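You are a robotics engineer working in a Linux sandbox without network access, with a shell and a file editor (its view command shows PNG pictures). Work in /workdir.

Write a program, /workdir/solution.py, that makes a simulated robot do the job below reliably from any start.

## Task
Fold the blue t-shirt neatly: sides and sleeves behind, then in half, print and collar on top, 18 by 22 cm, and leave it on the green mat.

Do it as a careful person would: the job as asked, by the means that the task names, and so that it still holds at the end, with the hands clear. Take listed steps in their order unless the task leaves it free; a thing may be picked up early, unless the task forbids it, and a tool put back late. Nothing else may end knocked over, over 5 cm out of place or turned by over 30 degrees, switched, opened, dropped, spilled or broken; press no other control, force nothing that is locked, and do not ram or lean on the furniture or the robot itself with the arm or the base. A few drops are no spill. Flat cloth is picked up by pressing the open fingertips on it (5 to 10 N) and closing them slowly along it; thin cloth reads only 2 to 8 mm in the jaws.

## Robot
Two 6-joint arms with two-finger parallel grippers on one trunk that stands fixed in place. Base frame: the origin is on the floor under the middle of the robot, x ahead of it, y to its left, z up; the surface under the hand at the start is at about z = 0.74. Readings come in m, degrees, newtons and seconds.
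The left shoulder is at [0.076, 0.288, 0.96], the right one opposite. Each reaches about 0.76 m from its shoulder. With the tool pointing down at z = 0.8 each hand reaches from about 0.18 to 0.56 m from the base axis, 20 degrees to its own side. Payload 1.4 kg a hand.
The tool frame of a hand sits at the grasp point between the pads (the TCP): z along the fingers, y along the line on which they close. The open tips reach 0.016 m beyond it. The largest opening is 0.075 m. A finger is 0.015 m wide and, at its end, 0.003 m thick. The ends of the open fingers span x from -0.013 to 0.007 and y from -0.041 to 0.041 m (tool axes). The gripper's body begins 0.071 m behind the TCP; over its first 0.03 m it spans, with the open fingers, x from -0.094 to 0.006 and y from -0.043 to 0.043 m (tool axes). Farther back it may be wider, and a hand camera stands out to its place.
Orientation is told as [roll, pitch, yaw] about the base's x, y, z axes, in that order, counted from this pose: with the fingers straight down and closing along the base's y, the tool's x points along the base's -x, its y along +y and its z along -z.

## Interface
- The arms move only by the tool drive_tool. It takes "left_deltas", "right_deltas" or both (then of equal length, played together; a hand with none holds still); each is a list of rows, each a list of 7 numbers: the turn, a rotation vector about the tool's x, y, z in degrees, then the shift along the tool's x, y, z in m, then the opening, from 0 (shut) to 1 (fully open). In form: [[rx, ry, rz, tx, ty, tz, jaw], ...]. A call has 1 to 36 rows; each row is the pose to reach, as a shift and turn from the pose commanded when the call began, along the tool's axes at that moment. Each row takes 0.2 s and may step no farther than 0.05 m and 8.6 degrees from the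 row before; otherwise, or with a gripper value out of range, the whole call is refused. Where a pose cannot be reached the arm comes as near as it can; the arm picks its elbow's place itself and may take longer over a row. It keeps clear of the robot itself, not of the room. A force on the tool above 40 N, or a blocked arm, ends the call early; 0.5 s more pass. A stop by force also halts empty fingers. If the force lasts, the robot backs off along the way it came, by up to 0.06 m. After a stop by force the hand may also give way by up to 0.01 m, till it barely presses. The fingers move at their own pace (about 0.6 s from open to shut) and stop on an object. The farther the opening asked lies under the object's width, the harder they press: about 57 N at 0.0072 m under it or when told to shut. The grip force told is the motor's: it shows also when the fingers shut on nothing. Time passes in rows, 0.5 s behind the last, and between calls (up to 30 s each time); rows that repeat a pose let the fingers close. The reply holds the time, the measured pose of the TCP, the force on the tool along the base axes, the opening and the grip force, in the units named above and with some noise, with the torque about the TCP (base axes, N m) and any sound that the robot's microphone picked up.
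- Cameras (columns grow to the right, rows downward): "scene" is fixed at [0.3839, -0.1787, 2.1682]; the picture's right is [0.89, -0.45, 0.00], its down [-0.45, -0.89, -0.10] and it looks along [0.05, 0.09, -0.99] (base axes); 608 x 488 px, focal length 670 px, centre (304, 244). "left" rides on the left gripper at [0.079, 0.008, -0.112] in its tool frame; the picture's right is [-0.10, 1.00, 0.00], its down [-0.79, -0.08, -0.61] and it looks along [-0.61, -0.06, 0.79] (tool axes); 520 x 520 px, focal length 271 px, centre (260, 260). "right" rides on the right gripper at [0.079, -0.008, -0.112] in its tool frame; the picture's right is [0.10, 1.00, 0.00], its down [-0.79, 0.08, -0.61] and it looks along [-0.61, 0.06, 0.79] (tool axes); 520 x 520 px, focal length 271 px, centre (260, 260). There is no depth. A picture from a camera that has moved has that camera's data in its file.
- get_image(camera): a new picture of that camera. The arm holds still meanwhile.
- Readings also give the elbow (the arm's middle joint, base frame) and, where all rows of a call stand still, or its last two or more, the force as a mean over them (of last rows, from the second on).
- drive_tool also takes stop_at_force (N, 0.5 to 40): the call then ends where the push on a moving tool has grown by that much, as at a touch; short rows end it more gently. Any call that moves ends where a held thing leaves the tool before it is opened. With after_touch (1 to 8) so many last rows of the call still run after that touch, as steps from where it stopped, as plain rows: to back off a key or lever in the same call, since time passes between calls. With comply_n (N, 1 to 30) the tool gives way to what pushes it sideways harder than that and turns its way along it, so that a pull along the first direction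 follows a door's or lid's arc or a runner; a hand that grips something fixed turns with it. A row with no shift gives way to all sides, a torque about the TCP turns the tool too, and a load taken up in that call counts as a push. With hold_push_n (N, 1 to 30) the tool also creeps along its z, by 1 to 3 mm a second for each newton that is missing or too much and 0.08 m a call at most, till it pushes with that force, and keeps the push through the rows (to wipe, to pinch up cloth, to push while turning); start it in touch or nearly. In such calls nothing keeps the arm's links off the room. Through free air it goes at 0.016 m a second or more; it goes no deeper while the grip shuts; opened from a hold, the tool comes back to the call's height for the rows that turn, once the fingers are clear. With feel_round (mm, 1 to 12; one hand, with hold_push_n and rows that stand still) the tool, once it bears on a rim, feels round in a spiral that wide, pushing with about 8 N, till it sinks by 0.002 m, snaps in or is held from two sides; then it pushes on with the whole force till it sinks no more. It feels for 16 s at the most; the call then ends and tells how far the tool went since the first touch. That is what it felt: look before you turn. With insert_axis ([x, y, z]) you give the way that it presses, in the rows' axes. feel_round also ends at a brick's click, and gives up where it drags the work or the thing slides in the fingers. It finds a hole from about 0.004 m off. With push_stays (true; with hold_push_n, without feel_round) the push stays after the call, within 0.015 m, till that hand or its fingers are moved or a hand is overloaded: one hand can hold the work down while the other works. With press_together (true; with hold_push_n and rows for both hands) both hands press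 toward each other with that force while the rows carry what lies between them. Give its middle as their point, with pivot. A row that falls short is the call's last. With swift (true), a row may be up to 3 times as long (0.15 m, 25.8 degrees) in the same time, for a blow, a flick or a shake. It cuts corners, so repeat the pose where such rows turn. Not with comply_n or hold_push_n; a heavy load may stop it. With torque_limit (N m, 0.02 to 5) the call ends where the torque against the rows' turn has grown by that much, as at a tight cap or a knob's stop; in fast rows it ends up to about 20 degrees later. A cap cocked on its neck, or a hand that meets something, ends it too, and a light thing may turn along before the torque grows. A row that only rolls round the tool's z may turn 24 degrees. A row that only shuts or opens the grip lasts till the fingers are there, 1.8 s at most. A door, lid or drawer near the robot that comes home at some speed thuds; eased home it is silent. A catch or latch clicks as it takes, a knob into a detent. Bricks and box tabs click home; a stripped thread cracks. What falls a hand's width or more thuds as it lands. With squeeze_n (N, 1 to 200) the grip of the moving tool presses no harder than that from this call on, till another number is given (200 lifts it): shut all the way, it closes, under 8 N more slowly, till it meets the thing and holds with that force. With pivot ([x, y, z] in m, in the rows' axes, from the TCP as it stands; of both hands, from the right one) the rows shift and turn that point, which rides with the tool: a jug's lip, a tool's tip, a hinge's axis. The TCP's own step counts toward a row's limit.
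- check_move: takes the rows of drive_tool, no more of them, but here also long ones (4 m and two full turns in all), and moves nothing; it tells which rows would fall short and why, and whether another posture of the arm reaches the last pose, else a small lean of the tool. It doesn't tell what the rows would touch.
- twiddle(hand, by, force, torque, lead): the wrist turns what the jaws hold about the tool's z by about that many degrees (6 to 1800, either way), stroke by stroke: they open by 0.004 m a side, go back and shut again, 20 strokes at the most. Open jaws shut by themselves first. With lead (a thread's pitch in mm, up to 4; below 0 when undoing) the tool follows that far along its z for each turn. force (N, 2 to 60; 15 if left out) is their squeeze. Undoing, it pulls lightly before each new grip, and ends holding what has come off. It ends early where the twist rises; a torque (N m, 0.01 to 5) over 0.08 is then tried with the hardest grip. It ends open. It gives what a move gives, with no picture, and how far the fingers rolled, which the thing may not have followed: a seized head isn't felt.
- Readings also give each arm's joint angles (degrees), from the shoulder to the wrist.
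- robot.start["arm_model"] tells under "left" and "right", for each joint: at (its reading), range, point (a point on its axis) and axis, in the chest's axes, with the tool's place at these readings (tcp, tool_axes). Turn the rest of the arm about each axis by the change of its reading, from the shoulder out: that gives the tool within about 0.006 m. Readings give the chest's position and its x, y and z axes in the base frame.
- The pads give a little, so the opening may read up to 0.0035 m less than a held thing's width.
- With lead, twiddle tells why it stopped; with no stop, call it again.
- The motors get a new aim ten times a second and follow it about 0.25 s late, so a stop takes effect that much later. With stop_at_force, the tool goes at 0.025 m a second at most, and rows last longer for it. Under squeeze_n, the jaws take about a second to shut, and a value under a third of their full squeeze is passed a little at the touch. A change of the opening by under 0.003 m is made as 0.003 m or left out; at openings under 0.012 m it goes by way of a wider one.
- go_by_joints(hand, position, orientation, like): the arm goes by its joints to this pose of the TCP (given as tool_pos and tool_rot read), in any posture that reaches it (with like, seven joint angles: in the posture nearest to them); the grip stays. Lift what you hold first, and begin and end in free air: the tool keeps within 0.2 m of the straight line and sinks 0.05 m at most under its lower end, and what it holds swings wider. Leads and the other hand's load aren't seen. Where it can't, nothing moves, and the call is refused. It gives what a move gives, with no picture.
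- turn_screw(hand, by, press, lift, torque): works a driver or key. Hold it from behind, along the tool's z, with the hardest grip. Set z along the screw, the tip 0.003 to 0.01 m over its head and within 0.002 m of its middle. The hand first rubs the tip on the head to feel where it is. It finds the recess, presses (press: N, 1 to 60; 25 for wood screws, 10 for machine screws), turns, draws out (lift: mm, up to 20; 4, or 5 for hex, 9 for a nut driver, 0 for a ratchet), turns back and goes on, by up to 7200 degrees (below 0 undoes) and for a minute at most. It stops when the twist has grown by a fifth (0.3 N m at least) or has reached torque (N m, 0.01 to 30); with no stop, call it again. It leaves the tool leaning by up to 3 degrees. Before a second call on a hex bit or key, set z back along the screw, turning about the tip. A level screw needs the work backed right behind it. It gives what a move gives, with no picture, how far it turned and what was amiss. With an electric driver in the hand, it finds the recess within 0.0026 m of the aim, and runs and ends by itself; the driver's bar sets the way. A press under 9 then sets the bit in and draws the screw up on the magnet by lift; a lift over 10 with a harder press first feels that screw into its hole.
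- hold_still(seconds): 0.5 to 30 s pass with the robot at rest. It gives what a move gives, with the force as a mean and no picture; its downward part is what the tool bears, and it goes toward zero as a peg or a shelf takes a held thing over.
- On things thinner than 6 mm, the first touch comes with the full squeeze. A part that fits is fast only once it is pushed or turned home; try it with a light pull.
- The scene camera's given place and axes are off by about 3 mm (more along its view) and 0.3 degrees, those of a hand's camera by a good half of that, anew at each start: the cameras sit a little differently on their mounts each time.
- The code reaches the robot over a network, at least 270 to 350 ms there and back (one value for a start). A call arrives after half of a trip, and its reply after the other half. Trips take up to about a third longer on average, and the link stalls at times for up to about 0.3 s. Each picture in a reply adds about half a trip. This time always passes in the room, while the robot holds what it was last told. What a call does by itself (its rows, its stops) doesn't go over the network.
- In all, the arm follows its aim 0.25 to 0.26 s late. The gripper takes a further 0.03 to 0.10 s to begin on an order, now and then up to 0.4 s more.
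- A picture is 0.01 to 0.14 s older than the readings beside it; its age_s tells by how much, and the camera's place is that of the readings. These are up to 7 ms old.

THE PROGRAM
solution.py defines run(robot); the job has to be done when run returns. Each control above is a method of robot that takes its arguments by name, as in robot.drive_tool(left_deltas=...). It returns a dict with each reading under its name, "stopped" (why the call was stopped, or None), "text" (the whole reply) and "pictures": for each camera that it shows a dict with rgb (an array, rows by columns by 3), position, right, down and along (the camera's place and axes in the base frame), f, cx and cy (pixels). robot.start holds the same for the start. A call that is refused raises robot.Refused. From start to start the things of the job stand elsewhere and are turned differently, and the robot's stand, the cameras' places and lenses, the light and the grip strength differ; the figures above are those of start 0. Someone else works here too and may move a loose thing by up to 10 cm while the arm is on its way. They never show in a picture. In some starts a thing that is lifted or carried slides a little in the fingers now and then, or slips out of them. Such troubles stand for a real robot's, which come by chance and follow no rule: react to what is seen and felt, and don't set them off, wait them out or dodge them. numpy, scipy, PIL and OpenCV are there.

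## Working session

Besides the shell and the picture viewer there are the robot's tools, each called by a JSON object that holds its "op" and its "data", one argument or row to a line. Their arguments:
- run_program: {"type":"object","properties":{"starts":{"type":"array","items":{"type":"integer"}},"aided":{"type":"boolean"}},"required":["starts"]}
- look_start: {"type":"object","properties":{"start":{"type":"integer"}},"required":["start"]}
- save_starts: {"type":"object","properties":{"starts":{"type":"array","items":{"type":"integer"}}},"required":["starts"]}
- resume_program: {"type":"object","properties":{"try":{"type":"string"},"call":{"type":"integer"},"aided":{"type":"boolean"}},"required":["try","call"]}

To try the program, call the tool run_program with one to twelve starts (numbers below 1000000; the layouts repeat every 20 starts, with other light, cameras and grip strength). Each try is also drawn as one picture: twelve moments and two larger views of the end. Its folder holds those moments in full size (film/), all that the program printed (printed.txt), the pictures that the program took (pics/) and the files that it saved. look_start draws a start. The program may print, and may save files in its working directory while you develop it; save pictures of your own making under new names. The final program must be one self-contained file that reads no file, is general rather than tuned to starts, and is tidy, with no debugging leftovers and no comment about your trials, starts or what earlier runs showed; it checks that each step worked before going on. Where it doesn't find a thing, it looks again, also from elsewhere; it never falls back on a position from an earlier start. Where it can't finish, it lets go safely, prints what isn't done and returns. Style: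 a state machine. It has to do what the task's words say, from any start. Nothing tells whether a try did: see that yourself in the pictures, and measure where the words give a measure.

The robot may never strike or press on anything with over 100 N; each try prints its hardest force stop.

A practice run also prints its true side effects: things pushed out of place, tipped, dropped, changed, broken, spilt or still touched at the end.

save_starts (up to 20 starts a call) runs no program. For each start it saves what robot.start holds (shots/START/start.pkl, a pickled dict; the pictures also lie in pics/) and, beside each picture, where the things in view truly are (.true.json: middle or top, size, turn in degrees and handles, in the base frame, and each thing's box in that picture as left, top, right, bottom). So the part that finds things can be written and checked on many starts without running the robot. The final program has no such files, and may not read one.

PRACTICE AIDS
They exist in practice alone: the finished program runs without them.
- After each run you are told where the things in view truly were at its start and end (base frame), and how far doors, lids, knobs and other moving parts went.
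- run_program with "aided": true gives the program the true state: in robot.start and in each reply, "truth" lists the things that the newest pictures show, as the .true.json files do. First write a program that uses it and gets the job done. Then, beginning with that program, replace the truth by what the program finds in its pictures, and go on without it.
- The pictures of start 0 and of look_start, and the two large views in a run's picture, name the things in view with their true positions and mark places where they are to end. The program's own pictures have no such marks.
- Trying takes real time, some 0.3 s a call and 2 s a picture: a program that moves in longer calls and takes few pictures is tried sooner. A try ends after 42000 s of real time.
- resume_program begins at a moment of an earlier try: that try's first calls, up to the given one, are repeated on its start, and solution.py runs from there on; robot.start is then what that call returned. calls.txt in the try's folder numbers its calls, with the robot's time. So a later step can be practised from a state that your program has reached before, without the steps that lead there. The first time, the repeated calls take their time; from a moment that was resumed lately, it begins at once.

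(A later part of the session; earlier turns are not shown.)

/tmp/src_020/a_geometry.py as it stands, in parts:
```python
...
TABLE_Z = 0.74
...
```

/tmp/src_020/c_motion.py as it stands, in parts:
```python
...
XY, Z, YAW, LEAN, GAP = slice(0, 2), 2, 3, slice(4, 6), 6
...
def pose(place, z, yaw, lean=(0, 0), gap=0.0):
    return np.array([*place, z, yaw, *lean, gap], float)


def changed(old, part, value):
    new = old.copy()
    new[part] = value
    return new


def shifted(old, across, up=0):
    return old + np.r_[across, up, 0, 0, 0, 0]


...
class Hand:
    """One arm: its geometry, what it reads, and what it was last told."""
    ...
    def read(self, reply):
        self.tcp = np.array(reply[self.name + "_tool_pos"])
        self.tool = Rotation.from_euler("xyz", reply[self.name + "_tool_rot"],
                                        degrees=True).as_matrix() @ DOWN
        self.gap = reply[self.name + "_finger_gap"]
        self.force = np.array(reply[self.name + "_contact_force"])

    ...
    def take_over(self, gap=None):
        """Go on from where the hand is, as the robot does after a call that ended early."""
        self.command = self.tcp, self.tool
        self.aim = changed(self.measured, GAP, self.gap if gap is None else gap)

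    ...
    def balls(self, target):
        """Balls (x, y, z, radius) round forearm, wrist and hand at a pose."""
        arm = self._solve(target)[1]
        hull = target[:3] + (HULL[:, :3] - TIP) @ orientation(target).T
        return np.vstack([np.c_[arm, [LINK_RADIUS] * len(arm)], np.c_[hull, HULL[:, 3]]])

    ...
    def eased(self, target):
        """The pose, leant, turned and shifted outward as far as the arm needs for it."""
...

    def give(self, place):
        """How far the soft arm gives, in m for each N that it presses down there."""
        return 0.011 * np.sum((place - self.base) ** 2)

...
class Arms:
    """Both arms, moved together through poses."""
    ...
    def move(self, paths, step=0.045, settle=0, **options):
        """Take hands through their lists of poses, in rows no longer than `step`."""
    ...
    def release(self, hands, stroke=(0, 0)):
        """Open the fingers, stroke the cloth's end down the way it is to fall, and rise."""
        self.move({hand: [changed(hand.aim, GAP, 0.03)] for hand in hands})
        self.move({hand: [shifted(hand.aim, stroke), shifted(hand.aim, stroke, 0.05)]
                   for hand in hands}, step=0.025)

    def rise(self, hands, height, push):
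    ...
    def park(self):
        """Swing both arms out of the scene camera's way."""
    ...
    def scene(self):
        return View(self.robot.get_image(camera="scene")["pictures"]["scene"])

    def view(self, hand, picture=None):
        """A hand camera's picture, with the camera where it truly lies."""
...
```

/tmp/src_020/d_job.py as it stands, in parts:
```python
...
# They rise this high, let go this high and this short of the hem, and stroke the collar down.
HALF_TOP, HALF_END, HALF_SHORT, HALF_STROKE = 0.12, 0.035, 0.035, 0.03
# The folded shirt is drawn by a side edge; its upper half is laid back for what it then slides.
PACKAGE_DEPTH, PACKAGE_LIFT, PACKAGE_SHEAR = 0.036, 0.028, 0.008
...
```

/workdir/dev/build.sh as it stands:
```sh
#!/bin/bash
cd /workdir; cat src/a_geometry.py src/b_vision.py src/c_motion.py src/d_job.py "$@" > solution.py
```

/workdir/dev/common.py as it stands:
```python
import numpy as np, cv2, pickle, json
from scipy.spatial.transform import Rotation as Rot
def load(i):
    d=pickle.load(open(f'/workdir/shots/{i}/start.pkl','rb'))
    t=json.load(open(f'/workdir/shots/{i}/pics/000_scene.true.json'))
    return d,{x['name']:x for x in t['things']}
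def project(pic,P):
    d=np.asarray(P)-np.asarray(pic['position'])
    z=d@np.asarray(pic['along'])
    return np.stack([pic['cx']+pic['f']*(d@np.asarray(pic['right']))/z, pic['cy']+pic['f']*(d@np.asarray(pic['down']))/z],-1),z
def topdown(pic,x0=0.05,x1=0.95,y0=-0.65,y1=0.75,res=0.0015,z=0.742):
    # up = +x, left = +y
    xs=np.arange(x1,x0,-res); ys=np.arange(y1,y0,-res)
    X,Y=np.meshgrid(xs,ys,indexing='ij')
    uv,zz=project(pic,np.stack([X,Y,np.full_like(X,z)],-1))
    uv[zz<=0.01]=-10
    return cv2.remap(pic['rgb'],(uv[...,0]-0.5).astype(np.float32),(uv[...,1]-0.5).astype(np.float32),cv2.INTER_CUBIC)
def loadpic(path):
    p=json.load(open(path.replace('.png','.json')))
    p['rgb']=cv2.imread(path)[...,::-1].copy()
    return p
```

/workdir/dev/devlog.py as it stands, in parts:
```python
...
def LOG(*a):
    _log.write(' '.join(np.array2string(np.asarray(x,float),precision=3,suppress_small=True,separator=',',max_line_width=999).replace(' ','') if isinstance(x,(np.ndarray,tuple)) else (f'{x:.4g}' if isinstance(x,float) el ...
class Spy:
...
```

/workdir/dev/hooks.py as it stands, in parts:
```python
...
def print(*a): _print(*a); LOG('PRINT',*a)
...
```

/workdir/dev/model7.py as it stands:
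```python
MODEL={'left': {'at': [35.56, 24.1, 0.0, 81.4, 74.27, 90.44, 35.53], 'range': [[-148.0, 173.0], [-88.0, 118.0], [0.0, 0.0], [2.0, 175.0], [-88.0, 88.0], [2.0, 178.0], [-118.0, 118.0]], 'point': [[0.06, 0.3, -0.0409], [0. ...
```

View /tmp/h.png

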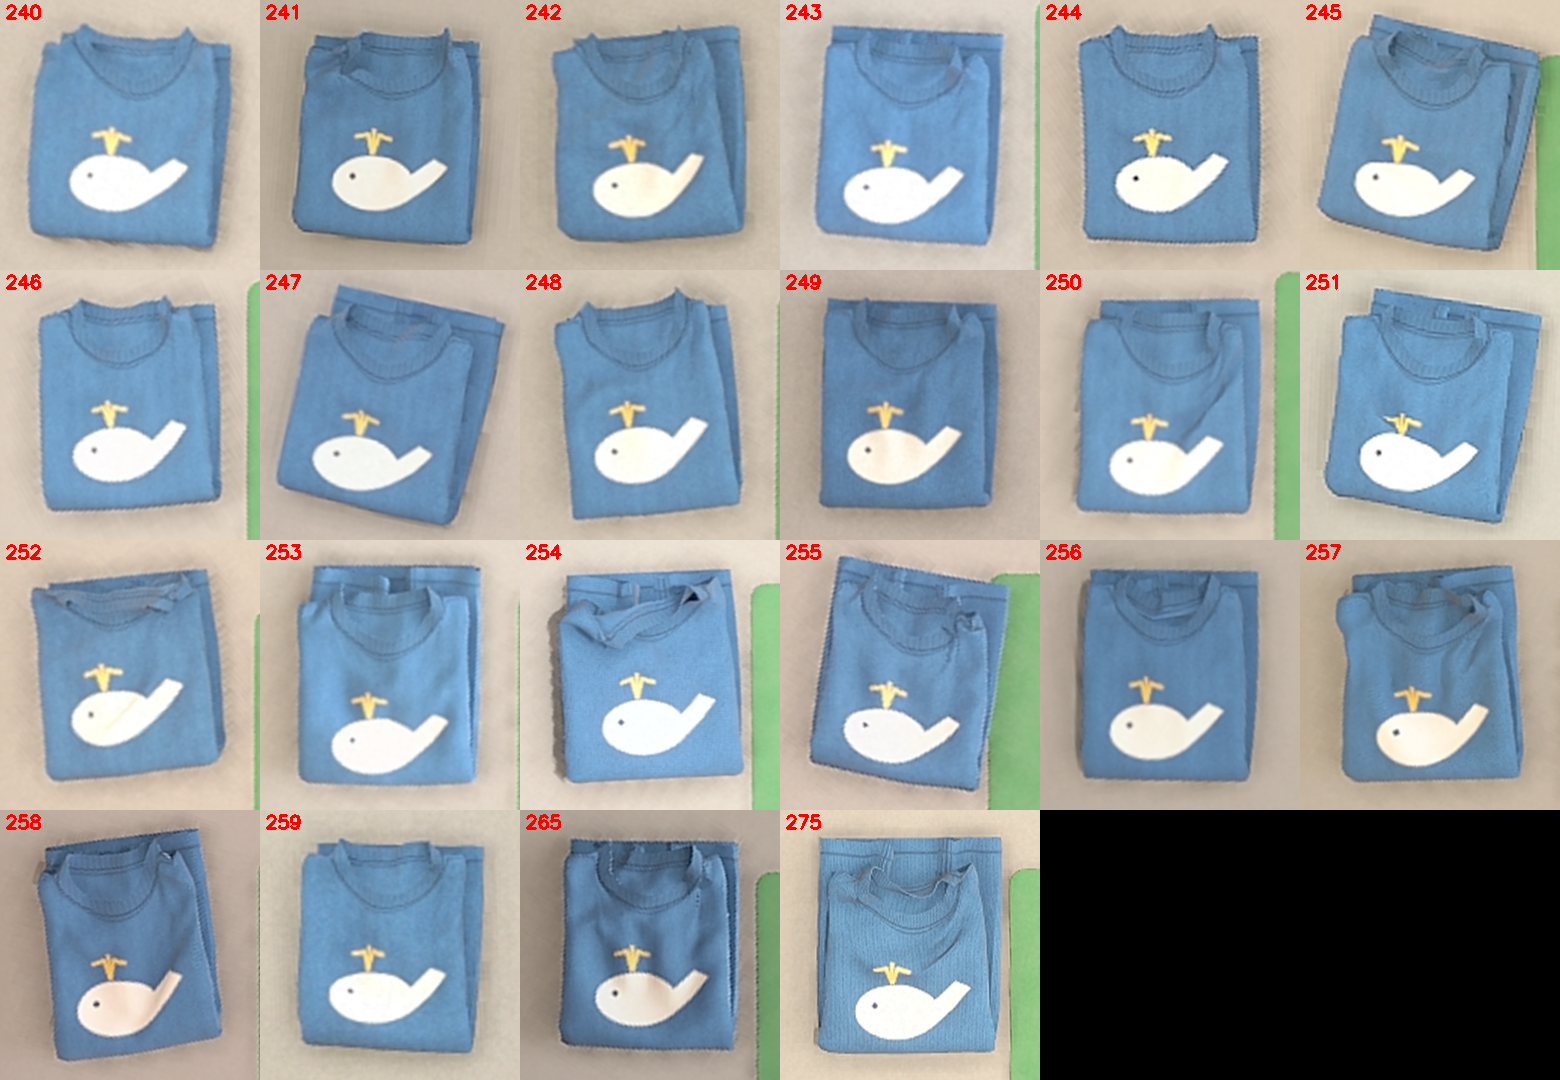

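```bash
cd /workdir && cat dev/mkres.py | head -40; cat dev/model7.py | head -5 | cut -c1-300; for s in 252 254 275; do echo $s; grep -n get_image runs/022_start$s/calls.txt | tail -9 | tr '\n' ';'; echo; done
```

```text
"""table of job states at the park call before each LOOK, for resumed tries"""
import sys,re,glob,ast
T={}; first=sys.argv[1].split(',')
for run in sys.argv[2:]:
    L=open(run+'/log.txt').read().split('\n'); cal=[]; seen=set(); t=None; looks=[]
    for k,l in enumerate(L):
        if l.startswith('cal'): cal.append(eval(l.split()[2]))
        m=re.match(r' *#(\d+) t=([\d.]+).*l:(\[[^]]*\])',l)
        if m: call,t,pos=int(m[1]),float(m[2]),eval(m[3])
        else:
            m=re.match(r' *#(\d+) t=([\d.]+)',l)
            if m: call,t=int(m[1]),float(m[2])
        if l.startswith('LOOK'):
            w=l.split(); st=w[-1]
            if st in first and st not in seen:
                seen.add(st)
                T[t]=dict(name=run.split('/')[-1],cal=cal[-2:],origin=eval(w[1]),angle=float(w[2]),near=eval(w[4]),far=eval(w[6]),halving=st in('TO_MAT','CHECK'))
                print(run.split('/')[-1],st,'call',call,'t',t,len(cal))
open('dev/restab.py','w').write('RESUME='+repr(T)+'\n')
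MODEL={'left': {'at': [35.56, 24.1, 0.0, 81.4, 74.27, 90.44, 35.53], 'range': [[-148.0, 173.0], [-88.0, 118.0], [0.0, 0.0], [2.0, 175.0], [-88.0, 88.0], [2.0, 178.0], [-118.0, 118.0]], 'point': [[0.06, 0.3, -0.0409], [0.0763, 0.2883, 0.0], [0.0763, 0.2883, 0.0], [0.1639, 0.2257, 0.241], [0.369, 0.07
252
59:59 132.9 s get_image;60:60 133.8 s get_image;64:64 144.1 s get_image;65:65 144.8 s get_image;70:70 161.8 s get_image;72:72 167.1 s get_image;73:73 167.7 s get_image;76:76 172.3 s get_image;84:84 190.3 s get_image;
254
68:68 153.1 s get_image;69:69 153.8 s get_image;73:73 163.3 s get_image;74:74 164.0 s get_image;79:79 176.9 s get_image;81:81 182.1 s get_image;82:82 182.6 s get_image;85:85 187.2 s get_image;93:93 204.0 s get_image;
275
76:76 179.6 s get_image;77:77 180.3 s get_image;81:81 190.5 s get_image;82:82 191.3 s get_image;87:87 203.9 s get_image;89:89 208.9 s get_image;90:90 209.5 s get_image;93:93 214.2 s get_image;101:101 231.1 s get_image;
```

```bash
cd /workdir && cat > dev/rel1.py <<'EOF'
def run(robot):
    spy=Spy(robot); spy.start=dict(robot.start); spy.start.setdefault('arm_model',MODEL)
    arms=Arms(spy); hands=arms.hands
    for h in hands: h.take_over(0.0); LOG(h.name,h.measured)
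    def pics():
        for h in hands: arms.view(h)
    pics()
    arms.move({h:[changed(h.aim,GAP,0.03)] for h in hands}); pics()
    for k in range(2):
        arms.move({h:[shifted(h.aim,(0.03,0))] for h in hands},step=0.025); pics()
        for h in hands: LOG(h.name,h.measured,h.aim)
    arms.move({h:[shifted(h.aim,(0,0),0.05)] for h in hands},step=0.025); pics()
    arms.park(); arms.scene()
EOF
dev/build.sh dev/devlog.py dev/model7.py dev/rel1.py
```

```text
(no output)
```

{"op": "resume_program", "data": {
  "try": "022_start254",
  "call": 75
}}

```text
start 254: the program ran to its end; ended at 184 s after 16 calls; force stops 0; side effects: none; picture: runs/023_start254/film.png
truly, at the start (base frame, m): green mat top [0.5, -0.202, 0.743], turned -90.0 degrees; blue t-shirt middle [0.435, 0.254, 0.742], its own corners (two of the hem, then the upper outer ends) [[0.599, 0.02, 0.742], [0.266, 0.025, 0.742], [0.184, 0.372, 0.743], [0.689, 0.366, 0.743]], the middle of its top edge [0.438, 0.457, 0.742], 100% lying open
truly, at the end (base frame, m): green mat top [0.5, -0.202, 0.743], turned -90.0 degrees; blue t-shirt middle [0.561, 0.044, 0.753], its own corners (two of the hem, then the upper outer ends) [[0.663, 0.061, 0.76], [0.665, 0.027, 0.75], [0.565, 0.097, 0.753], [0.54, 0.03, 0.747]], the middle of its top edge [0.662, 0.044, 0.764], 25% lying open
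```

```bash
cd /workdir && cat runs/023_start254/log.txt | cut -c1-250; ls runs/023_start254/pics | grep png | tr '\n' ' '; cat > /tmp/m2.py <<'EOF'
import sys,glob,numpy as np,cv2
sys.path.insert(0,'/workdir/dev')
from common import *
rows=[]
for r in sys.argv[2:]:
    S=sorted(glob.glob(r+'/pics/*_scene.png'))[-1]
    td=cv2.resize(topdown(loadpic(S),0.40,0.76,-0.15,0.21,0.36/520,0.755)[...,::-1],(300,300))
    for h in ('left','right'):
        L=sorted(glob.glob(r+f'/pics/*_{h}.png'))[-5:]
        rows.append(np.hstack([cv2.resize(cv2.imread(p)[60:360,110:410],(300,300)) for p in L]+[td]))
im=np.vstack(rows)
cv2.imwrite(sys.argv[1],np.clip(255*(im/255.0)**0.7,0,255).astype(np.uint8))
EOF
python /tmp/m2.py /tmp/m2.png runs/023_start254
```

```text
left [0.602,0.11,0.789,-97.363,4.117,-32.012,0.003]
right [0.612,-0.015,0.783,102.057,11.668,35.905,0.003]
   #1 pic left
   #2 pic right
   #3 t=169.2 rows=1 l:[0.6,0.1221,0.7956][8.3,-31.0,-99.6] F[-9.2,1.5,0.1] g0.0297 r:[0.6091,-0.026,0.7953][-21.2,-32.1,108.4] F[-3.6,-0.9,-0.4] g0.0302 
   #4 pic left
   #5 pic right
   #6 t=171.7 rows=2 l:[0.6273,0.1264,0.7864][15.2,-31.6,-101.5] F[-8.1,0.7,0.4] g0.0297 r:[0.641,-0.0268,0.7926][-26.3,-32.3,109.9] F[3.4,1.9,1.2] g0.0302 
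   #7 pic left
   #8 pic right
left [0.629,0.115,0.775,-97.175,9.517,-33.392,0.03] [0.632,0.11,0.789,-97.363,10.759,-34.222,0.03]
right [0.644,-0.015,0.782,102.159,15.828,37.531,0.03] [0.642,-0.015,0.783,102.057,15.26,37.664,0.03]
   #9 t=174.0 rows=2 l:[0.6589,0.125,0.7952][23.3,-32.3,-104.5] F[-10.2,1.9,0.5] g0.0297 r:[0.67,-0.0283,0.7968][-34.1,-32.8,112.7] F[8.6,3.0,-0.5] g0.0302 
   #10 pic left
   #11 pic right
left [0.662,0.113,0.784,-97.666,16.122,-35.594,0.03] [0.662,0.11,0.789,-97.363,16.48,-36.03,0.03]
right [0.675,-0.016,0.787,102.385,21.993,40.276,0.03] [0.672,-0.015,0.783,102.057,21.606,40.62,0.03]
   #12 t=176.5 rows=3 l:[0.656,0.1265,0.8271][24.0,-32.6,-104.6] F[-3.5,0.2,-1.1] g0.0297 r:[0.6663,-0.0306,0.8207][-33.8,-33.2,111.9] F[2.4,1.2,-1.3] g0.0302 
   #13 pic left
   #14 pic right
   #15 t=183.8 rows=27 l:[0.2012,0.5306,0.9722][0.8,0.0,45.2] F[-3.4,-4.7,-2.2] g0.0389 r:[0.2023,-0.5274,0.973][-0.4,-0.5,-45.2] F[-1.2,3.1,-2.5] g0.0392 
   #16 pic scene
097_left.png 098_right.png 100_left.png 101_right.png 103_left.png 104_right.png 106_left.png 107_right.png 110_left.png 111_right.png 113_scene.png 
```

View /tmp/m2.png

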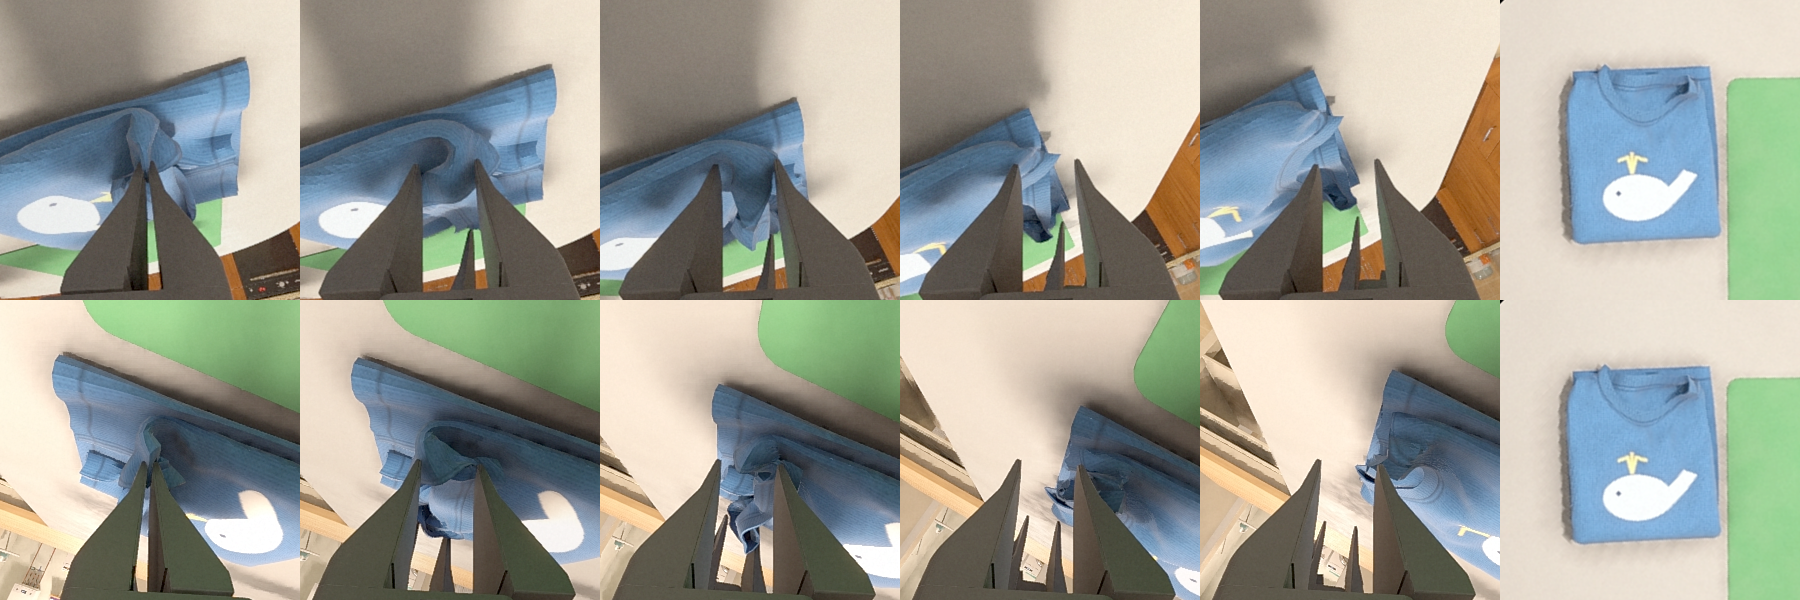

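```bash
cd /workdir && cat > dev/rel2.py <<'EOF'
def run(robot):
    spy=Spy(robot); spy.start=dict(robot.start); spy.start.setdefault('arm_model',MODEL)
    arms=Arms(spy); hands=arms.hands
    for h in hands: h.take_over(0.0); LOG(h.name,h.measured)
    arms.release(hands,(0.06,0))
    for h in hands: LOG(h.name,h.measured,h.aim)
    arms.park(); arms.scene()
EOF
dev/build.sh dev/devlog.py dev/model7.py dev/rel2.py
```

```text
(no output)
```

{"op": "resume_program", "data": {
  "try": "022_start252",
  "call": 66
}}

```text
start 252: the program ran to its end; ended at 162 s after 4 calls; force stops 0; side effects: none; picture: runs/024_start252/film.png
truly, at the start (base frame, m): green mat top [0.5, -0.252, 0.743], turned -90.0 degrees; blue t-shirt middle [0.451, 0.288, 0.742], its own corners (two of the hem, then the upper outer ends) [[0.593, 0.041, 0.742], [0.262, 0.074, 0.742], [0.211, 0.427, 0.743], [0.713, 0.377, 0.743]], the middle of its top edge [0.471, 0.49, 0.742], 100% lying open
truly, at the end (base frame, m): green mat top [0.5, -0.252, 0.743], turned -90.0 degrees; blue t-shirt middle [0.6, 0.012, 0.753], its own corners (two of the hem, then the upper outer ends) [[0.687, 0.008, 0.757], [0.694, -0.004, 0.75], [0.613, 0.052, 0.762], [0.638, -0.039, 0.75]], the middle of its top edge [0.707, 0.012, 0.743], 25% lying open
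```

{"op": "resume_program", "data": {
  "try": "022_start275",
  "call": 83
}}

```text
start 275: the program ran to its end; ended at 205 s after 4 calls; force stops 0; side effects: none; picture: runs/025_start275/film.png
truly, at the start (base frame, m): green mat top [0.5, -0.202, 0.743], turned -90.0 degrees; blue t-shirt middle [0.463, 0.34, 0.742], its own corners (two of the hem, then the upper outer ends) [[0.548, 0.068, 0.742], [0.232, 0.172, 0.742], [0.26, 0.528, 0.743], [0.739, 0.369, 0.743]], the middle of its top edge [0.527, 0.532, 0.742], 100% lying open
truly, at the end (base frame, m): green mat top [0.5, -0.202, 0.743], turned -90.0 degrees; blue t-shirt middle [0.584, 0.037, 0.753], its own corners (two of the hem, then the upper outer ends) [[0.695, 0.068, 0.754], [0.707, 0.009, 0.757], [0.582, 0.107, 0.756], [0.608, -0.023, 0.749]], the middle of its top edge [0.682, 0.049, 0.746], 27% lying open
```

{"op": "resume_program", "data": {
  "try": "022_start254",
  "call": 75
}}

```text
start 254: the program ran to its end; ended at 177 s after 4 calls; force stops 0; side effects: none; picture: runs/026_start254/film.png
truly, at the start (base frame, m): green mat top [0.5, -0.202, 0.743], turned -90.0 degrees; blue t-shirt middle [0.435, 0.254, 0.742], its own corners (two of the hem, then the upper outer ends) [[0.599, 0.02, 0.742], [0.266, 0.025, 0.742], [0.184, 0.372, 0.743], [0.689, 0.366, 0.743]], the middle of its top edge [0.438, 0.457, 0.742], 100% lying open
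truly, at the end (base frame, m): green mat top [0.5, -0.202, 0.743], turned -90.0 degrees; blue t-shirt middle [0.561, 0.044, 0.754], its own corners (two of the hem, then the upper outer ends) [[0.663, 0.063, 0.759], [0.665, 0.027, 0.75], [0.565, 0.097, 0.753], [0.54, 0.03, 0.747]], the middle of its top edge [0.664, 0.044, 0.758], 25% lying open
```

```bash
cd /workdir && cat > /tmp/m3.py <<'EOF'
import sys,glob,numpy as np,cv2
sys.path.insert(0,'/workdir/dev')
from common import *
t=[]
for r in sys.argv[2:]:
    S=sorted(glob.glob(r+'/pics/*_scene.png'))[-1]
    t.append(topdown(loadpic(S),0.42,0.76,-0.14,0.2,0.00085,0.755)[...,::-1])
im=np.hstack(t)
cv2.imwrite(sys.argv[1],np.clip(255*(im/255.0)**0.75,0,255).astype(np.uint8))
EOF
python /tmp/m3.py /tmp/m3.png runs/024_start252 runs/025_start275 runs/026_start254; for r in runs/024_start252 runs/025_start275 runs/026_start254; do cut -c1-220 $r/log.txt; done
```

```text
left [0.629,0.069,0.783,-98.251,11.317,-34.159,0.004]
right [0.633,-0.058,0.768,101.443,11.04,35.71,0.003]
   #1 t=153.2 rows=1 l:[0.6282,0.0796,0.7946][18.2,-31.7,-103.5] F[-8.6,2.2,0.2] g0.0296 r:[0.6314,-0.0706,0.7807][-20.2,-32.2,107.3] F[-4.5,-0.7,0.3] g0.0302 
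   #2 t=155.3 rows=6 l:[0.6825,0.0841,0.8177][32.6,-32.9,-108.0] F[-0.1,-1.1,-4.1] g0.0296 r:[0.6889,-0.0725,0.8224][-37.1,-32.8,112.7] F[14.3,4.6,-0.3] g0.0302 
left [0.688,0.072,0.808,-98.13,23.608,-38.288,0.03] [0.689,0.069,0.833,-98.251,25.396,-39.335,0.03]
right [0.694,-0.06,0.813,101.419,25.161,40.76,0.03] [0.693,-0.058,0.818,101.443,25.049,41.07,0.03]
   #3 t=161.6 rows=27 l:[0.1994,0.528,0.9734][0.3,0.0,45.3] F[0.2,-1.0,-0.6] g0.0386 r:[0.1964,-0.5249,0.9753][0.5,-0.8,-45.7] F[1.8,1.5,-1.4] g0.0393 
   #4 pic scene
left [0.618,0.101,0.777,-101.241,7.157,-32.321,0.003]
right [0.648,-0.003,0.789,101.75,18.256,38.422,0.003]
   #1 t=195.4 rows=1 l:[0.6163,0.11,0.7918][14.8,-30.3,-105.5] F[-8.3,1.3,0.5] g0.0303 r:[0.6461,-0.0166,0.7983][-29.4,-32.4,110.4] F[4.8,3.4,0.4] g0.0301 
   #2 t=197.5 rows=6 l:[0.6738,0.1201,0.8196][29.3,-29.9,-109.4] F[9.7,-2.7,-1.5] g0.0303 r:[0.699,-0.024,0.8258][-45.8,-33.0,115.8] F[2.4,0.5,-3.6] g0.0302 
left [0.678,0.108,0.809,-101.414,19.814,-35.766,0.03] [0.678,0.101,0.827,-101.241,20.481,-36.618,0.03]
right [0.706,-0.011,0.818,101.536,32.093,43.701,0.03] [0.708,-0.003,0.839,101.75,32.804,45.081,0.03]
   #3 t=203.8 rows=27 l:[0.1961,0.5285,0.9742][0.2,-0.5,45.8] F[-2.3,-4.2,-2.5] g0.0393 r:[0.1937,-0.5263,0.9774][-0.7,-0.4,-45.9] F[-2.5,4.5,-3.1] g0.0392 
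   #4 pic scene
left [0.602,0.11,0.789,-97.363,4.117,-32.012,0.003]
right [0.612,-0.015,0.783,102.057,11.668,35.905,0.003]
   #1 t=168.2 rows=1 l:[0.6001,0.1221,0.7958][8.4,-31.0,-99.6] F[-10.0,0.9,0.2] g0.0297 r:[0.609,-0.0254,0.7957][-21.3,-32.1,108.4] F[6.2,3.0,-0.7] g0.0302 
   #2 t=170.3 rows=6 l:[0.656,0.1269,0.8256][23.6,-32.3,-104.0] F[15.1,-3.7,-2.5] g0.0297 r:[0.6655,-0.0308,0.822][-34.3,-33.0,112.2] F[0.9,1.2,-1.2] g0.0302 
left [0.66,0.115,0.815,-97.076,16.748,-35.48,0.03] [0.662,0.11,0.839,-97.363,18.419,-36.533,0.03]
right [0.67,-0.018,0.813,101.754,22.51,40.283,0.03] [0.672,-0.015,0.833,102.057,23.452,41.394,0.03]
   #3 t=176.7 rows=27 l:[0.2003,0.5307,0.9704][0.6,0.2,45.2] F[-2.8,-6.5,-3.8] g0.0389 r:[0.1985,-0.5252,0.9749][-0.4,-0.3,-45.4] F[-1.2,2.9,-1.4] g0.0392 
   #4 pic scene
```

View /tmp/m3.png

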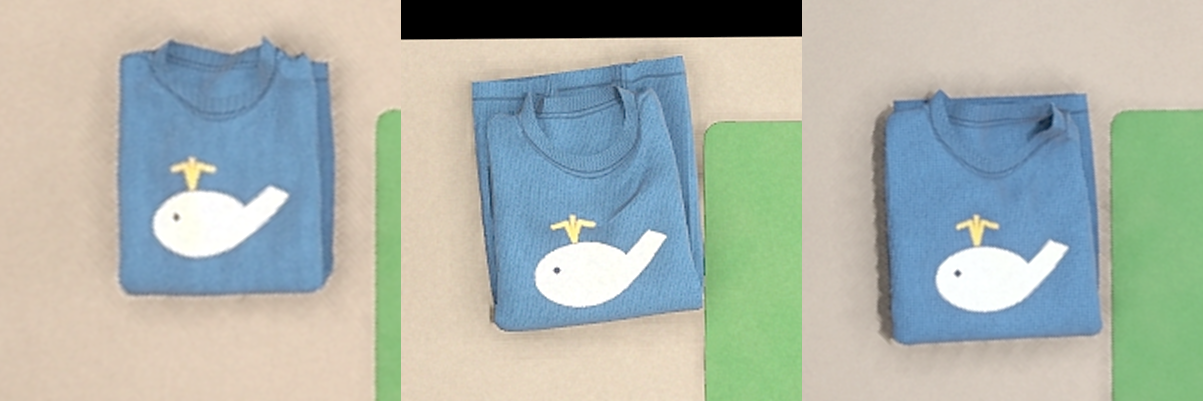

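```bash
cd /workdir && cat > /tmp/hull.py <<'EOF'
import sys,pickle,numpy as np
src=''.join(open(f'/workdir/src/{n}.py').read() for n in ('a_geometry','b_vision','c_motion','d_job'))
exec(src)
st=pickle.load(open('/workdir/shots/0/start.pkl','rb'))
L,R=Hand('left',st),Hand('right',st)
for h in (L,R):
  for lean0 in (28,40):
    for x in (0.61,0.63,0.65,0.67):
        row=[]
        for y in (0.0,0.05,0.1):
            yy=y+h.side*0.06
            p=pose((x,yy),0.775,-100*h.side,(-4,-lean0*h.side),0.03)
            try:
                a=h.eased(p); out=[]
                for s in (0.03,0.06):
                    b=h.eased(shifted(a,(s,0))); B=h.balls(b)
                    out.append(f"{np.hypot(*b[LEAN]):3.0f} clr{1000*((B[:,2]-B[:,3]).min()-TABLE_Z):4.0f}")
                row.append(f"y{y:.2f} end{np.hypot(*a[LEAN]):3.0f} "+' '.join(out))
            except Trouble as t: row.append(f"y{y:.2f} {t}")
        print(h.name,lean0,x,' | '.join(row))
EOF
python /tmp/hull.py; grep -h RELEASE runs/019_*/log.txt runs/020_*/log.txt | awk 'NF==5' | python -c "
import sys,numpy as np
for l in sys.stdin:
    w=l.split(); a,b=eval(w[1]),eval(w[2])
    if abs(a[5])>20 and abs(b[5])>20 and a[0]>0.55: print(a[:3],round(np.hypot(*a[4:6])),b[:3],round(np.hypot(*b[4:6])))
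"
```

```text
left 28 0.61 y0.00 end 34  38 clr  66  43 clr  60 | y0.05 end 32  35 clr  69  39 clr  64 | y0.10 end 31  33 clr  71  37 clr  67
left 28 0.63 y0.00 end 37  41 clr  63  46 clr  56 | y0.05 end 34  38 clr  66  43 clr  60 | y0.10 end 32  36 clr  69  40 clr  64
left 28 0.65 y0.00 end 39  44 clr  58  50 clr  51 | y0.05 end 37  41 clr  63  47 clr  55 | y0.10 end 34  39 clr  65  44 clr  59
left 28 0.67 y0.00 end 42  48 clr  53  55 clr  44 | y0.05 end 39  44 clr  58  51 clr  50 | y0.10 end 37  41 clr  62  47 clr  54
left 40 0.61 y0.00 end 44  47 clr  47  51 clr  40 | y0.05 end 43  45 clr  51  49 clr  44 | y0.10 end 42  44 clr  53  47 clr  49
left 40 0.63 y0.00 end 46  50 clr  42  54 clr  34 | y0.05 end 44  47 clr  47  52 clr  41 | y0.10 end 44  46 clr  51  50 clr  45
left 40 0.65 y0.00 end 48  53 clr  36  58 clr  28 | y0.05 end 46  50 clr  43  55 clr  35 | y0.10 end 45  49 clr  47  53 clr  41
left 40 0.67 y0.00 end 51  56 clr  30  62 clr  20 | y0.05 end 49  53 clr  38  59 clr  28 | y0.10 end 47  51 clr  44  56 clr  36
right 28 0.61 y0.00 end 34  38 clr  66  43 clr  60 | y0.05 end 37  41 clr  62  47 clr  55 | y0.10 end 41  46 clr  55  52 clr  44
right 28 0.63 y0.00 end 37  41 clr  63  46 clr  56 | y0.05 end 40  45 clr  57  50 clr  49 | y0.10 end 44  49 clr  49  56 clr  36
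right 28 0.65 y0.00 end 39  44 clr  58  50 clr  51 | y0.05 end 42  49 clr  52  55 clr  40 | y0.10 end 47  54 clr  40  62 clr  24
right 28 0.67 y0.00 end 42  48 clr  53  55 clr  44 | y0.05 end 46  53 clr  45  60 clr  31 | y0.10 end 51  58 clr  32  69 clr  11
right 40 0.61 y0.00 end 44  47 clr  47  51 clr  40 | y0.05 end 45  50 clr  41  54 clr  32 | y0.10 end 49  54 clr  32  59 clr  22
right 40 0.63 y0.00 end 46  50 clr  42  54 clr  34 | y0.05 end 48  53 clr  34  58 clr  25 | y0.10 end 51  57 clr  25  63 clr  13
right 40 0.65 y0.00 end 48  53 clr  36  58 clr  28 | y0.05 end 51  56 clr  28  62 clr  17 | y0.10 end 55  61 clr  18  69 clr   2
right 40 0.67 y0.00 end 51  56 clr  30  62 clr  20 | y0.05 end 54  60 clr  21  68 clr   7 | y0.10 end 58  65 clr   9  78 clr -16
[0.638, 0.126, 0.777] 35 [0.664, -0.004, 0.78] 48
[0.621, 0.095, 0.78] 34 [0.62, -0.03, 0.783] 33
[0.612, 0.135, 0.782] 32 [0.632, 0.011, 0.781] 41
[0.638, 0.11, 0.779] 32 [0.62, -0.019, 0.777] 36
[0.627, 0.097, 0.785] 32 [0.621, -0.047, 0.783] 40
[0.645, 0.14, 0.776] 36 [0.644, 0.016, 0.779] 46
[0.606, 0.113, 0.781] 31 [0.628, -0.015, 0.781] 38
[0.624, 0.112, 0.781] 33 [0.655, -0.007, 0.783] 39
[0.606, 0.088, 0.777] 32 [0.631, -0.044, 0.786] 39
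[0.591, 0.155, 0.784] 28 [0.63, 0.018, 0.778] 44
[0.617, 0.15, 0.779] 31 [0.628, 0.012, 0.784] 44
[0.611, 0.084, 0.782] 32 [0.602, -0.052, 0.78] 34
[0.644, 0.067, 0.773] 34 [0.621, -0.059, 0.78] 37
[0.629, 0.075, 0.783] 34 [0.608, -0.046, 0.782] 35
[0.618, 0.127, 0.781] 32 [0.647, -0.005, 0.779] 45
[0.604, 0.064, 0.785] 33 [0.619, -0.054, 0.782] 34
[0.622, 0.064, 0.788] 35 [0.61, -0.061, 0.782] 35
[0.633, 0.107, 0.783] 34 [0.653, -0.008, 0.78] 40
[0.612, 0.123, 0.78] 32 [0.621, 0.001, 0.78] 39
[0.622, 0.062, 0.781] 35 [0.625, -0.059, 0.781] 35
[0.609, 0.081, 0.781] 32 [0.628, -0.052, 0.783] 35
[0.628, 0.133, 0.778] 34 [0.625, -0.013, 0.779] 39
[0.628, 0.1, 0.781] 34 [0.642, -0.006, 0.783] 36
[0.61, 0.139, 0.782] 30 [0.639, 0.01, 0.779] 45
```

```bash
cd /workdir && python - <<'EOF'
p='src/c_motion.py'; s=open(p).read()
old='''    def give(self, place):'''
new='''    def off_table(self, target, clearance=0.025):
        """The pose, raised as far as the leaning wrist and camera need to clear the table."""
        balls = self.balls(self.eased(target))
        lowest = np.min(balls[:, Z] - balls[:, 3])
        return shifted(target, (0, 0), max(TABLE_Z + clearance - lowest, 0))

    def give(self, place):'''
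assert s.count(old)==1; s=s.replace(old,new)
old='''        self.move({hand: [shifted(hand.aim, stroke), shifted(hand.aim, stroke, 0.05)]
                   for hand in hands}, step=0.025)
'''
new='''        ends = {hand: hand.off_table(shifted(hand.aim, stroke)) for hand in hands}
        self.move({hand: [end, shifted(end, (0, 0), 0.05)] for hand, end in ends.items()},
                  step=0.025)
'''
assert s.count(old)==1; s=s.replace(old,new)
open(p,'w').write(s)
p='src/d_job.py'; s=open(p).read()
old='HALF_STROKE = 0.12, 0.035, 0.035, 0.03\n'
assert s.count(old)==1; s=s.replace(old,'HALF_STROKE = 0.12, 0.035, 0.035, 0.06\n')
open(p,'w').write(s)
EOF
diff -r /tmp/src_020 src; dev/build.sh dev/devlog.py dev/hooks.py && timeout 500 python dev/fake3.py 0 5 15 2>&1 | tail -15; dev/build.sh; python -m py_compile solution.py; awk 'length>100' solution.py | wc -l; grep -c -E "LOG|Spy|log\.txt" solution.py; cp solution.py /tmp/solution_clean_027.py
```

```text
diff -r /tmp/src_020/c_motion.py src/c_motion.py
201a202,207
>     def off_table(self, target, clearance=0.025):
>         """The pose, raised as far as the leaning wrist and camera need to clear the table."""
>         balls = self.balls(self.eased(target))
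>         lowest = np.min(balls[:, Z] - balls[:, 3])
>         return shifted(target, (0, 0), max(TABLE_Z + clearance - lowest, 0))
> 
344,345c350,352
<         self.move({hand: [shifted(hand.aim, stroke), shifted(hand.aim, stroke, 0.05)]
<                    for hand in hands}, step=0.025)
---
>         ends = {hand: hand.off_table(shifted(hand.aim, stroke)) for hand in hands}
>         self.move({hand: [end, shifted(end, (0, 0), 0.05)] for hand, end in ends.items()},
>                   step=0.025)
diff -r /tmp/src_020/d_job.py src/d_job.py
35c35
< HALF_TOP, HALF_END, HALF_SHORT, HALF_STROKE = 0.12, 0.035, 0.035, 0.03
---
> HALF_TOP, HALF_END, HALF_SHORT, HALF_STROKE = 0.12, 0.035, 0.035, 0.06
0 [] T 170 cpu 7 FOLD_NEAR DRAW_IN FOLD_FAR TURN FOLD_HALF TO_MAT CHECK [] [True, True]
5 [] T 196 cpu 8 SQUARE FOLD_NEAR DRAW_IN FOLD_FAR TURN FOLD_HALF TO_MAT CHECK [] [True, True]
15 [] T 176 cpu 6 FOLD_NEAR DRAW_IN FOLD_FAR TURN FOLD_HALF TO_MAT CHECK [] [True, True]
0
0
```

{"op": "run_program", "data": {
  "starts": [280,281,282,283,284,286,287,288,289,290],
  "aided": false
}}

```text
start 280: the program ran to its end; ended at 189 s after 83 calls; force stops 0; side effects: none; picture: runs/027_start280/film.png
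truly, at the start (base frame, m): green mat top [0.55, -0.302, 0.743], turned -90.0 degrees; blue t-shirt middle [0.493, 0.213, 0.742], its own corners (two of the hem, then the upper outer ends) [[0.593, -0.054, 0.742], [0.271, 0.033, 0.742], [0.279, 0.39, 0.743], [0.766, 0.257, 0.743]], the middle of its top edge [0.546, 0.408, 0.742], 100% lying open
truly, at the end (base frame, m): green mat top [0.55, -0.302, 0.743], turned -90.0 degrees; blue t-shirt middle [0.551, -0.3, 0.756], its own corners (two of the hem, then the upper outer ends) [[0.656, -0.282, 0.754], [0.656, -0.32, 0.76], [0.562, -0.24, 0.757], [0.578, -0.348, 0.754]], the middle of its top edge [0.652, -0.301, 0.752], 25% lying open
The folded shirt lies on the mat and measures 18.6 by 21.7 cm.

start 281: the program ran to its end; ended at 184 s after 82 calls; force stops 0; side effects: none; picture: runs/027_start281/film.png
truly, at the start (base frame, m): green mat top [0.55, -0.302, 0.743], turned -90.0 degrees; blue t-shirt middle [0.503, 0.225, 0.742], its own corners (two of the hem, then the upper outer ends) [[0.676, -0.002, 0.742], [0.343, -0.011, 0.742], [0.247, 0.333, 0.743], [0.752, 0.347, 0.743]], the middle of its top edge [0.497, 0.428, 0.742], 100% lying open
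truly, at the end (base frame, m): green mat top [0.55, -0.302, 0.743], turned -90.0 degrees; blue t-shirt middle [0.563, -0.285, 0.755], its own corners (two of the hem, then the upper outer ends) [[0.675, -0.267, 0.759], [0.663, -0.313, 0.755], [0.581, -0.217, 0.761], [0.578, -0.351, 0.752]], the middle of its top edge [0.666, -0.288, 0.757], 25% lying open
The folded shirt lies on the mat and measures 19.0 by 21.5 cm.

start 282: the program ran to its end; ended at 215 s after 93 calls; force stops 0; side effects: none; picture: runs/027_start282/film.png
truly, at the start (base frame, m): green mat top [0.5, -0.202, 0.743], turned -90.0 degrees; blue t-shirt middle [0.424, 0.281, 0.742], its own corners (two of the hem, then the upper outer ends) [[0.556, 0.028, 0.742], [0.226, 0.076, 0.742], [0.191, 0.431, 0.743], [0.69, 0.359, 0.743]], the middle of its top edge [0.453, 0.482, 0.742], 100% lying open
truly, at the end (base frame, m): green mat top [0.5, -0.202, 0.743], turned -90.0 degrees; blue t-shirt middle [0.512, -0.209, 0.756], its own corners (two of the hem, then the upper outer ends) [[0.605, -0.178, 0.757], [0.619, -0.224, 0.756], [0.523, -0.139, 0.762], [0.537, -0.256, 0.756]], the middle of its top edge [0.614, -0.194, 0.756], 25% lying open
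The folded shirt lies on the mat and measures 18.5 by 21.4 cm.

start 283: the program ran to its end; ended at 191 s after 84 calls; force stops 0; side effects: none; picture: runs/027_start283/film.png
truly, at the start (base frame, m): green mat top [0.55, -0.252, 0.743], turned -90.0 degrees; blue t-shirt middle [0.49, 0.208, 0.742], its own corners (two of the hem, then the upper outer ends) [[0.586, -0.061, 0.742], [0.266, 0.031, 0.742], [0.279, 0.387, 0.743], [0.764, 0.249, 0.743]], the middle of its top edge [0.545, 0.403, 0.742], 100% lying open
truly, at the end (base frame, m): green mat top [0.55, -0.252, 0.743], turned -90.0 degrees; blue t-shirt middle [0.552, -0.238, 0.755], its own corners (two of the hem, then the upper outer ends) [[0.67, -0.232, 0.76], [0.668, -0.267, 0.756], [0.555, -0.169, 0.76], [0.553, -0.299, 0.752]], the middle of its top edge [0.644, -0.245, 0.757], 26% lying open
The folded shirt lies on the mat and measures 18.0 by 22.2 cm.

start 284: the program ran to its end; ended at 188 s after 82 calls; force stops 0; side effects: none; picture: runs/027_start284/film.png
truly, at the start (base frame, m): green mat top [0.55, -0.302, 0.743], turned -90.0 degrees; blue t-shirt middle [0.471, 0.142, 0.742], its own corners (two of the hem, then the upper outer ends) [[0.603, -0.111, 0.742], [0.273, -0.064, 0.742], [0.237, 0.291, 0.743], [0.737, 0.22, 0.743]], the middle of its top edge [0.499, 0.343, 0.742], 100% lying open
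truly, at the end (base frame, m): green mat top [0.55, -0.302, 0.743], turned -90.0 degrees; blue t-shirt middle [0.554, -0.303, 0.755], its own corners (two of the hem, then the upper outer ends) [[0.66, -0.295, 0.755], [0.657, -0.327, 0.753], [0.57, -0.24, 0.761], [0.569, -0.357, 0.752]], the middle of its top edge [0.656, -0.304, 0.755], 25% lying open
The folded shirt lies on the mat and measures 18.2 by 21.4 cm.

start 286: the program ran to its end; ended at 188 s after 84 calls; force stops 0; side effects: none; picture: runs/027_start286/film.png
truly, at the start (base frame, m): green mat top [0.55, -0.202, 0.743], turned -90.0 degrees; blue t-shirt middle [0.479, 0.271, 0.742], its own corners (two of the hem, then the upper outer ends) [[0.618, 0.022, 0.742], [0.287, 0.06, 0.742], [0.241, 0.414, 0.743], [0.743, 0.356, 0.743]], the middle of its top edge [0.502, 0.472, 0.742], 100% lying open
truly, at the end (base frame, m): green mat top [0.55, -0.202, 0.743], turned -90.0 degrees; blue t-shirt middle [0.555, -0.199, 0.756], its own corners (two of the hem, then the upper outer ends) [[0.653, -0.183, 0.754], [0.662, -0.222, 0.757], [0.556, -0.13, 0.764], [0.579, -0.25, 0.753]], the middle of its top edge [0.655, -0.208, 0.758], 25% lying open
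The folded shirt lies on the mat and measures 18.6 by 21.3 cm.

start 287: the program ran to its end; ended at 199 s after 84 calls; force stops 0; side effects: none; picture: runs/027_start287/film.png
truly, at the start (base frame, m): green mat top [0.55, -0.302, 0.743], turned -90.0 degrees; blue t-shirt middle [0.487, 0.184, 0.742], its own corners (two of the hem, then the upper outer ends) [[0.685, -0.022, 0.742], [0.355, -0.069, 0.742], [0.221, 0.262, 0.743], [0.721, 0.333, 0.743]], the middle of its top edge [0.459, 0.385, 0.742], 100% lying open
truly, at the end (base frame, m): green mat top [0.55, -0.302, 0.743], turned -90.0 degrees; blue t-shirt middle [0.552, -0.295, 0.755], its own corners (two of the hem, then the upper outer ends) [[0.658, -0.277, 0.757], [0.658, -0.321, 0.753], [0.56, -0.224, 0.762], [0.574, -0.346, 0.752]], the middle of its top edge [0.652, -0.296, 0.749], 25% lying open
The folded shirt lies on the mat and measures 18.9 by 21.8 cm.

start 288: the program ran to its end; ended at 207 s after 93 calls; force stops 0; side effects: none; picture: runs/027_start288/film.png
truly, at the start (base frame, m): green mat top [0.55, -0.202, 0.743], turned -90.0 degrees; blue t-shirt middle [0.511, 0.318, 0.742], its own corners (two of the hem, then the upper outer ends) [[0.605, 0.048, 0.742], [0.285, 0.143, 0.742], [0.302, 0.5, 0.743], [0.785, 0.356, 0.743]], the middle of its top edge [0.568, 0.512, 0.742], 100% lying open
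truly, at the end (base frame, m): green mat top [0.55, -0.202, 0.743], turned -90.0 degrees; blue t-shirt middle [0.56, -0.194, 0.756], its own corners (two of the hem, then the upper outer ends) [[0.653, -0.202, 0.753], [0.656, -0.219, 0.753], [0.576, -0.123, 0.766], [0.563, -0.204, 0.749]], the middle of its top edge [0.666, -0.215, 0.751], 24% lying open
The folded shirt lies on the mat and measures 17.8 by 21.4 cm.

start 289: the program ran to its end; ended at 195 s after 83 calls; force stops 0; side effects: none; picture: runs/027_start289/film.png
truly, at the start (base frame, m): green mat top [0.55, -0.302, 0.743], turned -90.0 degrees; blue t-shirt middle [0.48, 0.168, 0.742], its own corners (two of the hem, then the upper outer ends) [[0.63, -0.075, 0.742], [0.298, -0.051, 0.742], [0.237, 0.301, 0.743], [0.74, 0.264, 0.743]], the middle of its top edge [0.495, 0.37, 0.742], 100% lying open
truly, at the end (base frame, m): green mat top [0.55, -0.302, 0.743], turned -90.0 degrees; blue t-shirt middle [0.548, -0.291, 0.755], its own corners (two of the hem, then the upper outer ends) [[0.649, -0.271, 0.754], [0.653, -0.31, 0.756], [0.553, -0.219, 0.763], [0.569, -0.333, 0.752]], the middle of its top edge [0.654, -0.29, 0.751], 25% lying open
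The folded shirt lies on the mat and measures 18.0 by 21.8 cm.

start 290: the program ran to its end; ended at 198 s after 85 calls; force stops 0; side effects: none; picture: runs/027_start290/film.png
truly, at the start (base frame, m): green mat top [0.55, -0.202, 0.743], turned -90.0 degrees; blue t-shirt middle [0.484, 0.288, 0.742], its own corners (two of the hem, then the upper outer ends) [[0.677, 0.078, 0.742], [0.346, 0.038, 0.742], [0.22, 0.372, 0.743], [0.721, 0.432, 0.743]], the middle of its top edge [0.46, 0.489, 0.742], 100% lying open
truly, at the end (base frame, m): green mat top [0.55, -0.202, 0.743], turned -90.0 degrees; blue t-shirt middle [0.562, -0.198, 0.756], its own corners (two of the hem, then the upper outer ends) [[0.659, -0.199, 0.758], [0.675, -0.231, 0.762], [0.575, -0.138, 0.763], [0.584, -0.213, 0.748]], the middle of its top edge [0.663, -0.202, 0.761], 25% lying open
The folded shirt lies on the mat and measures 19.1 by 21.1 cm.
```

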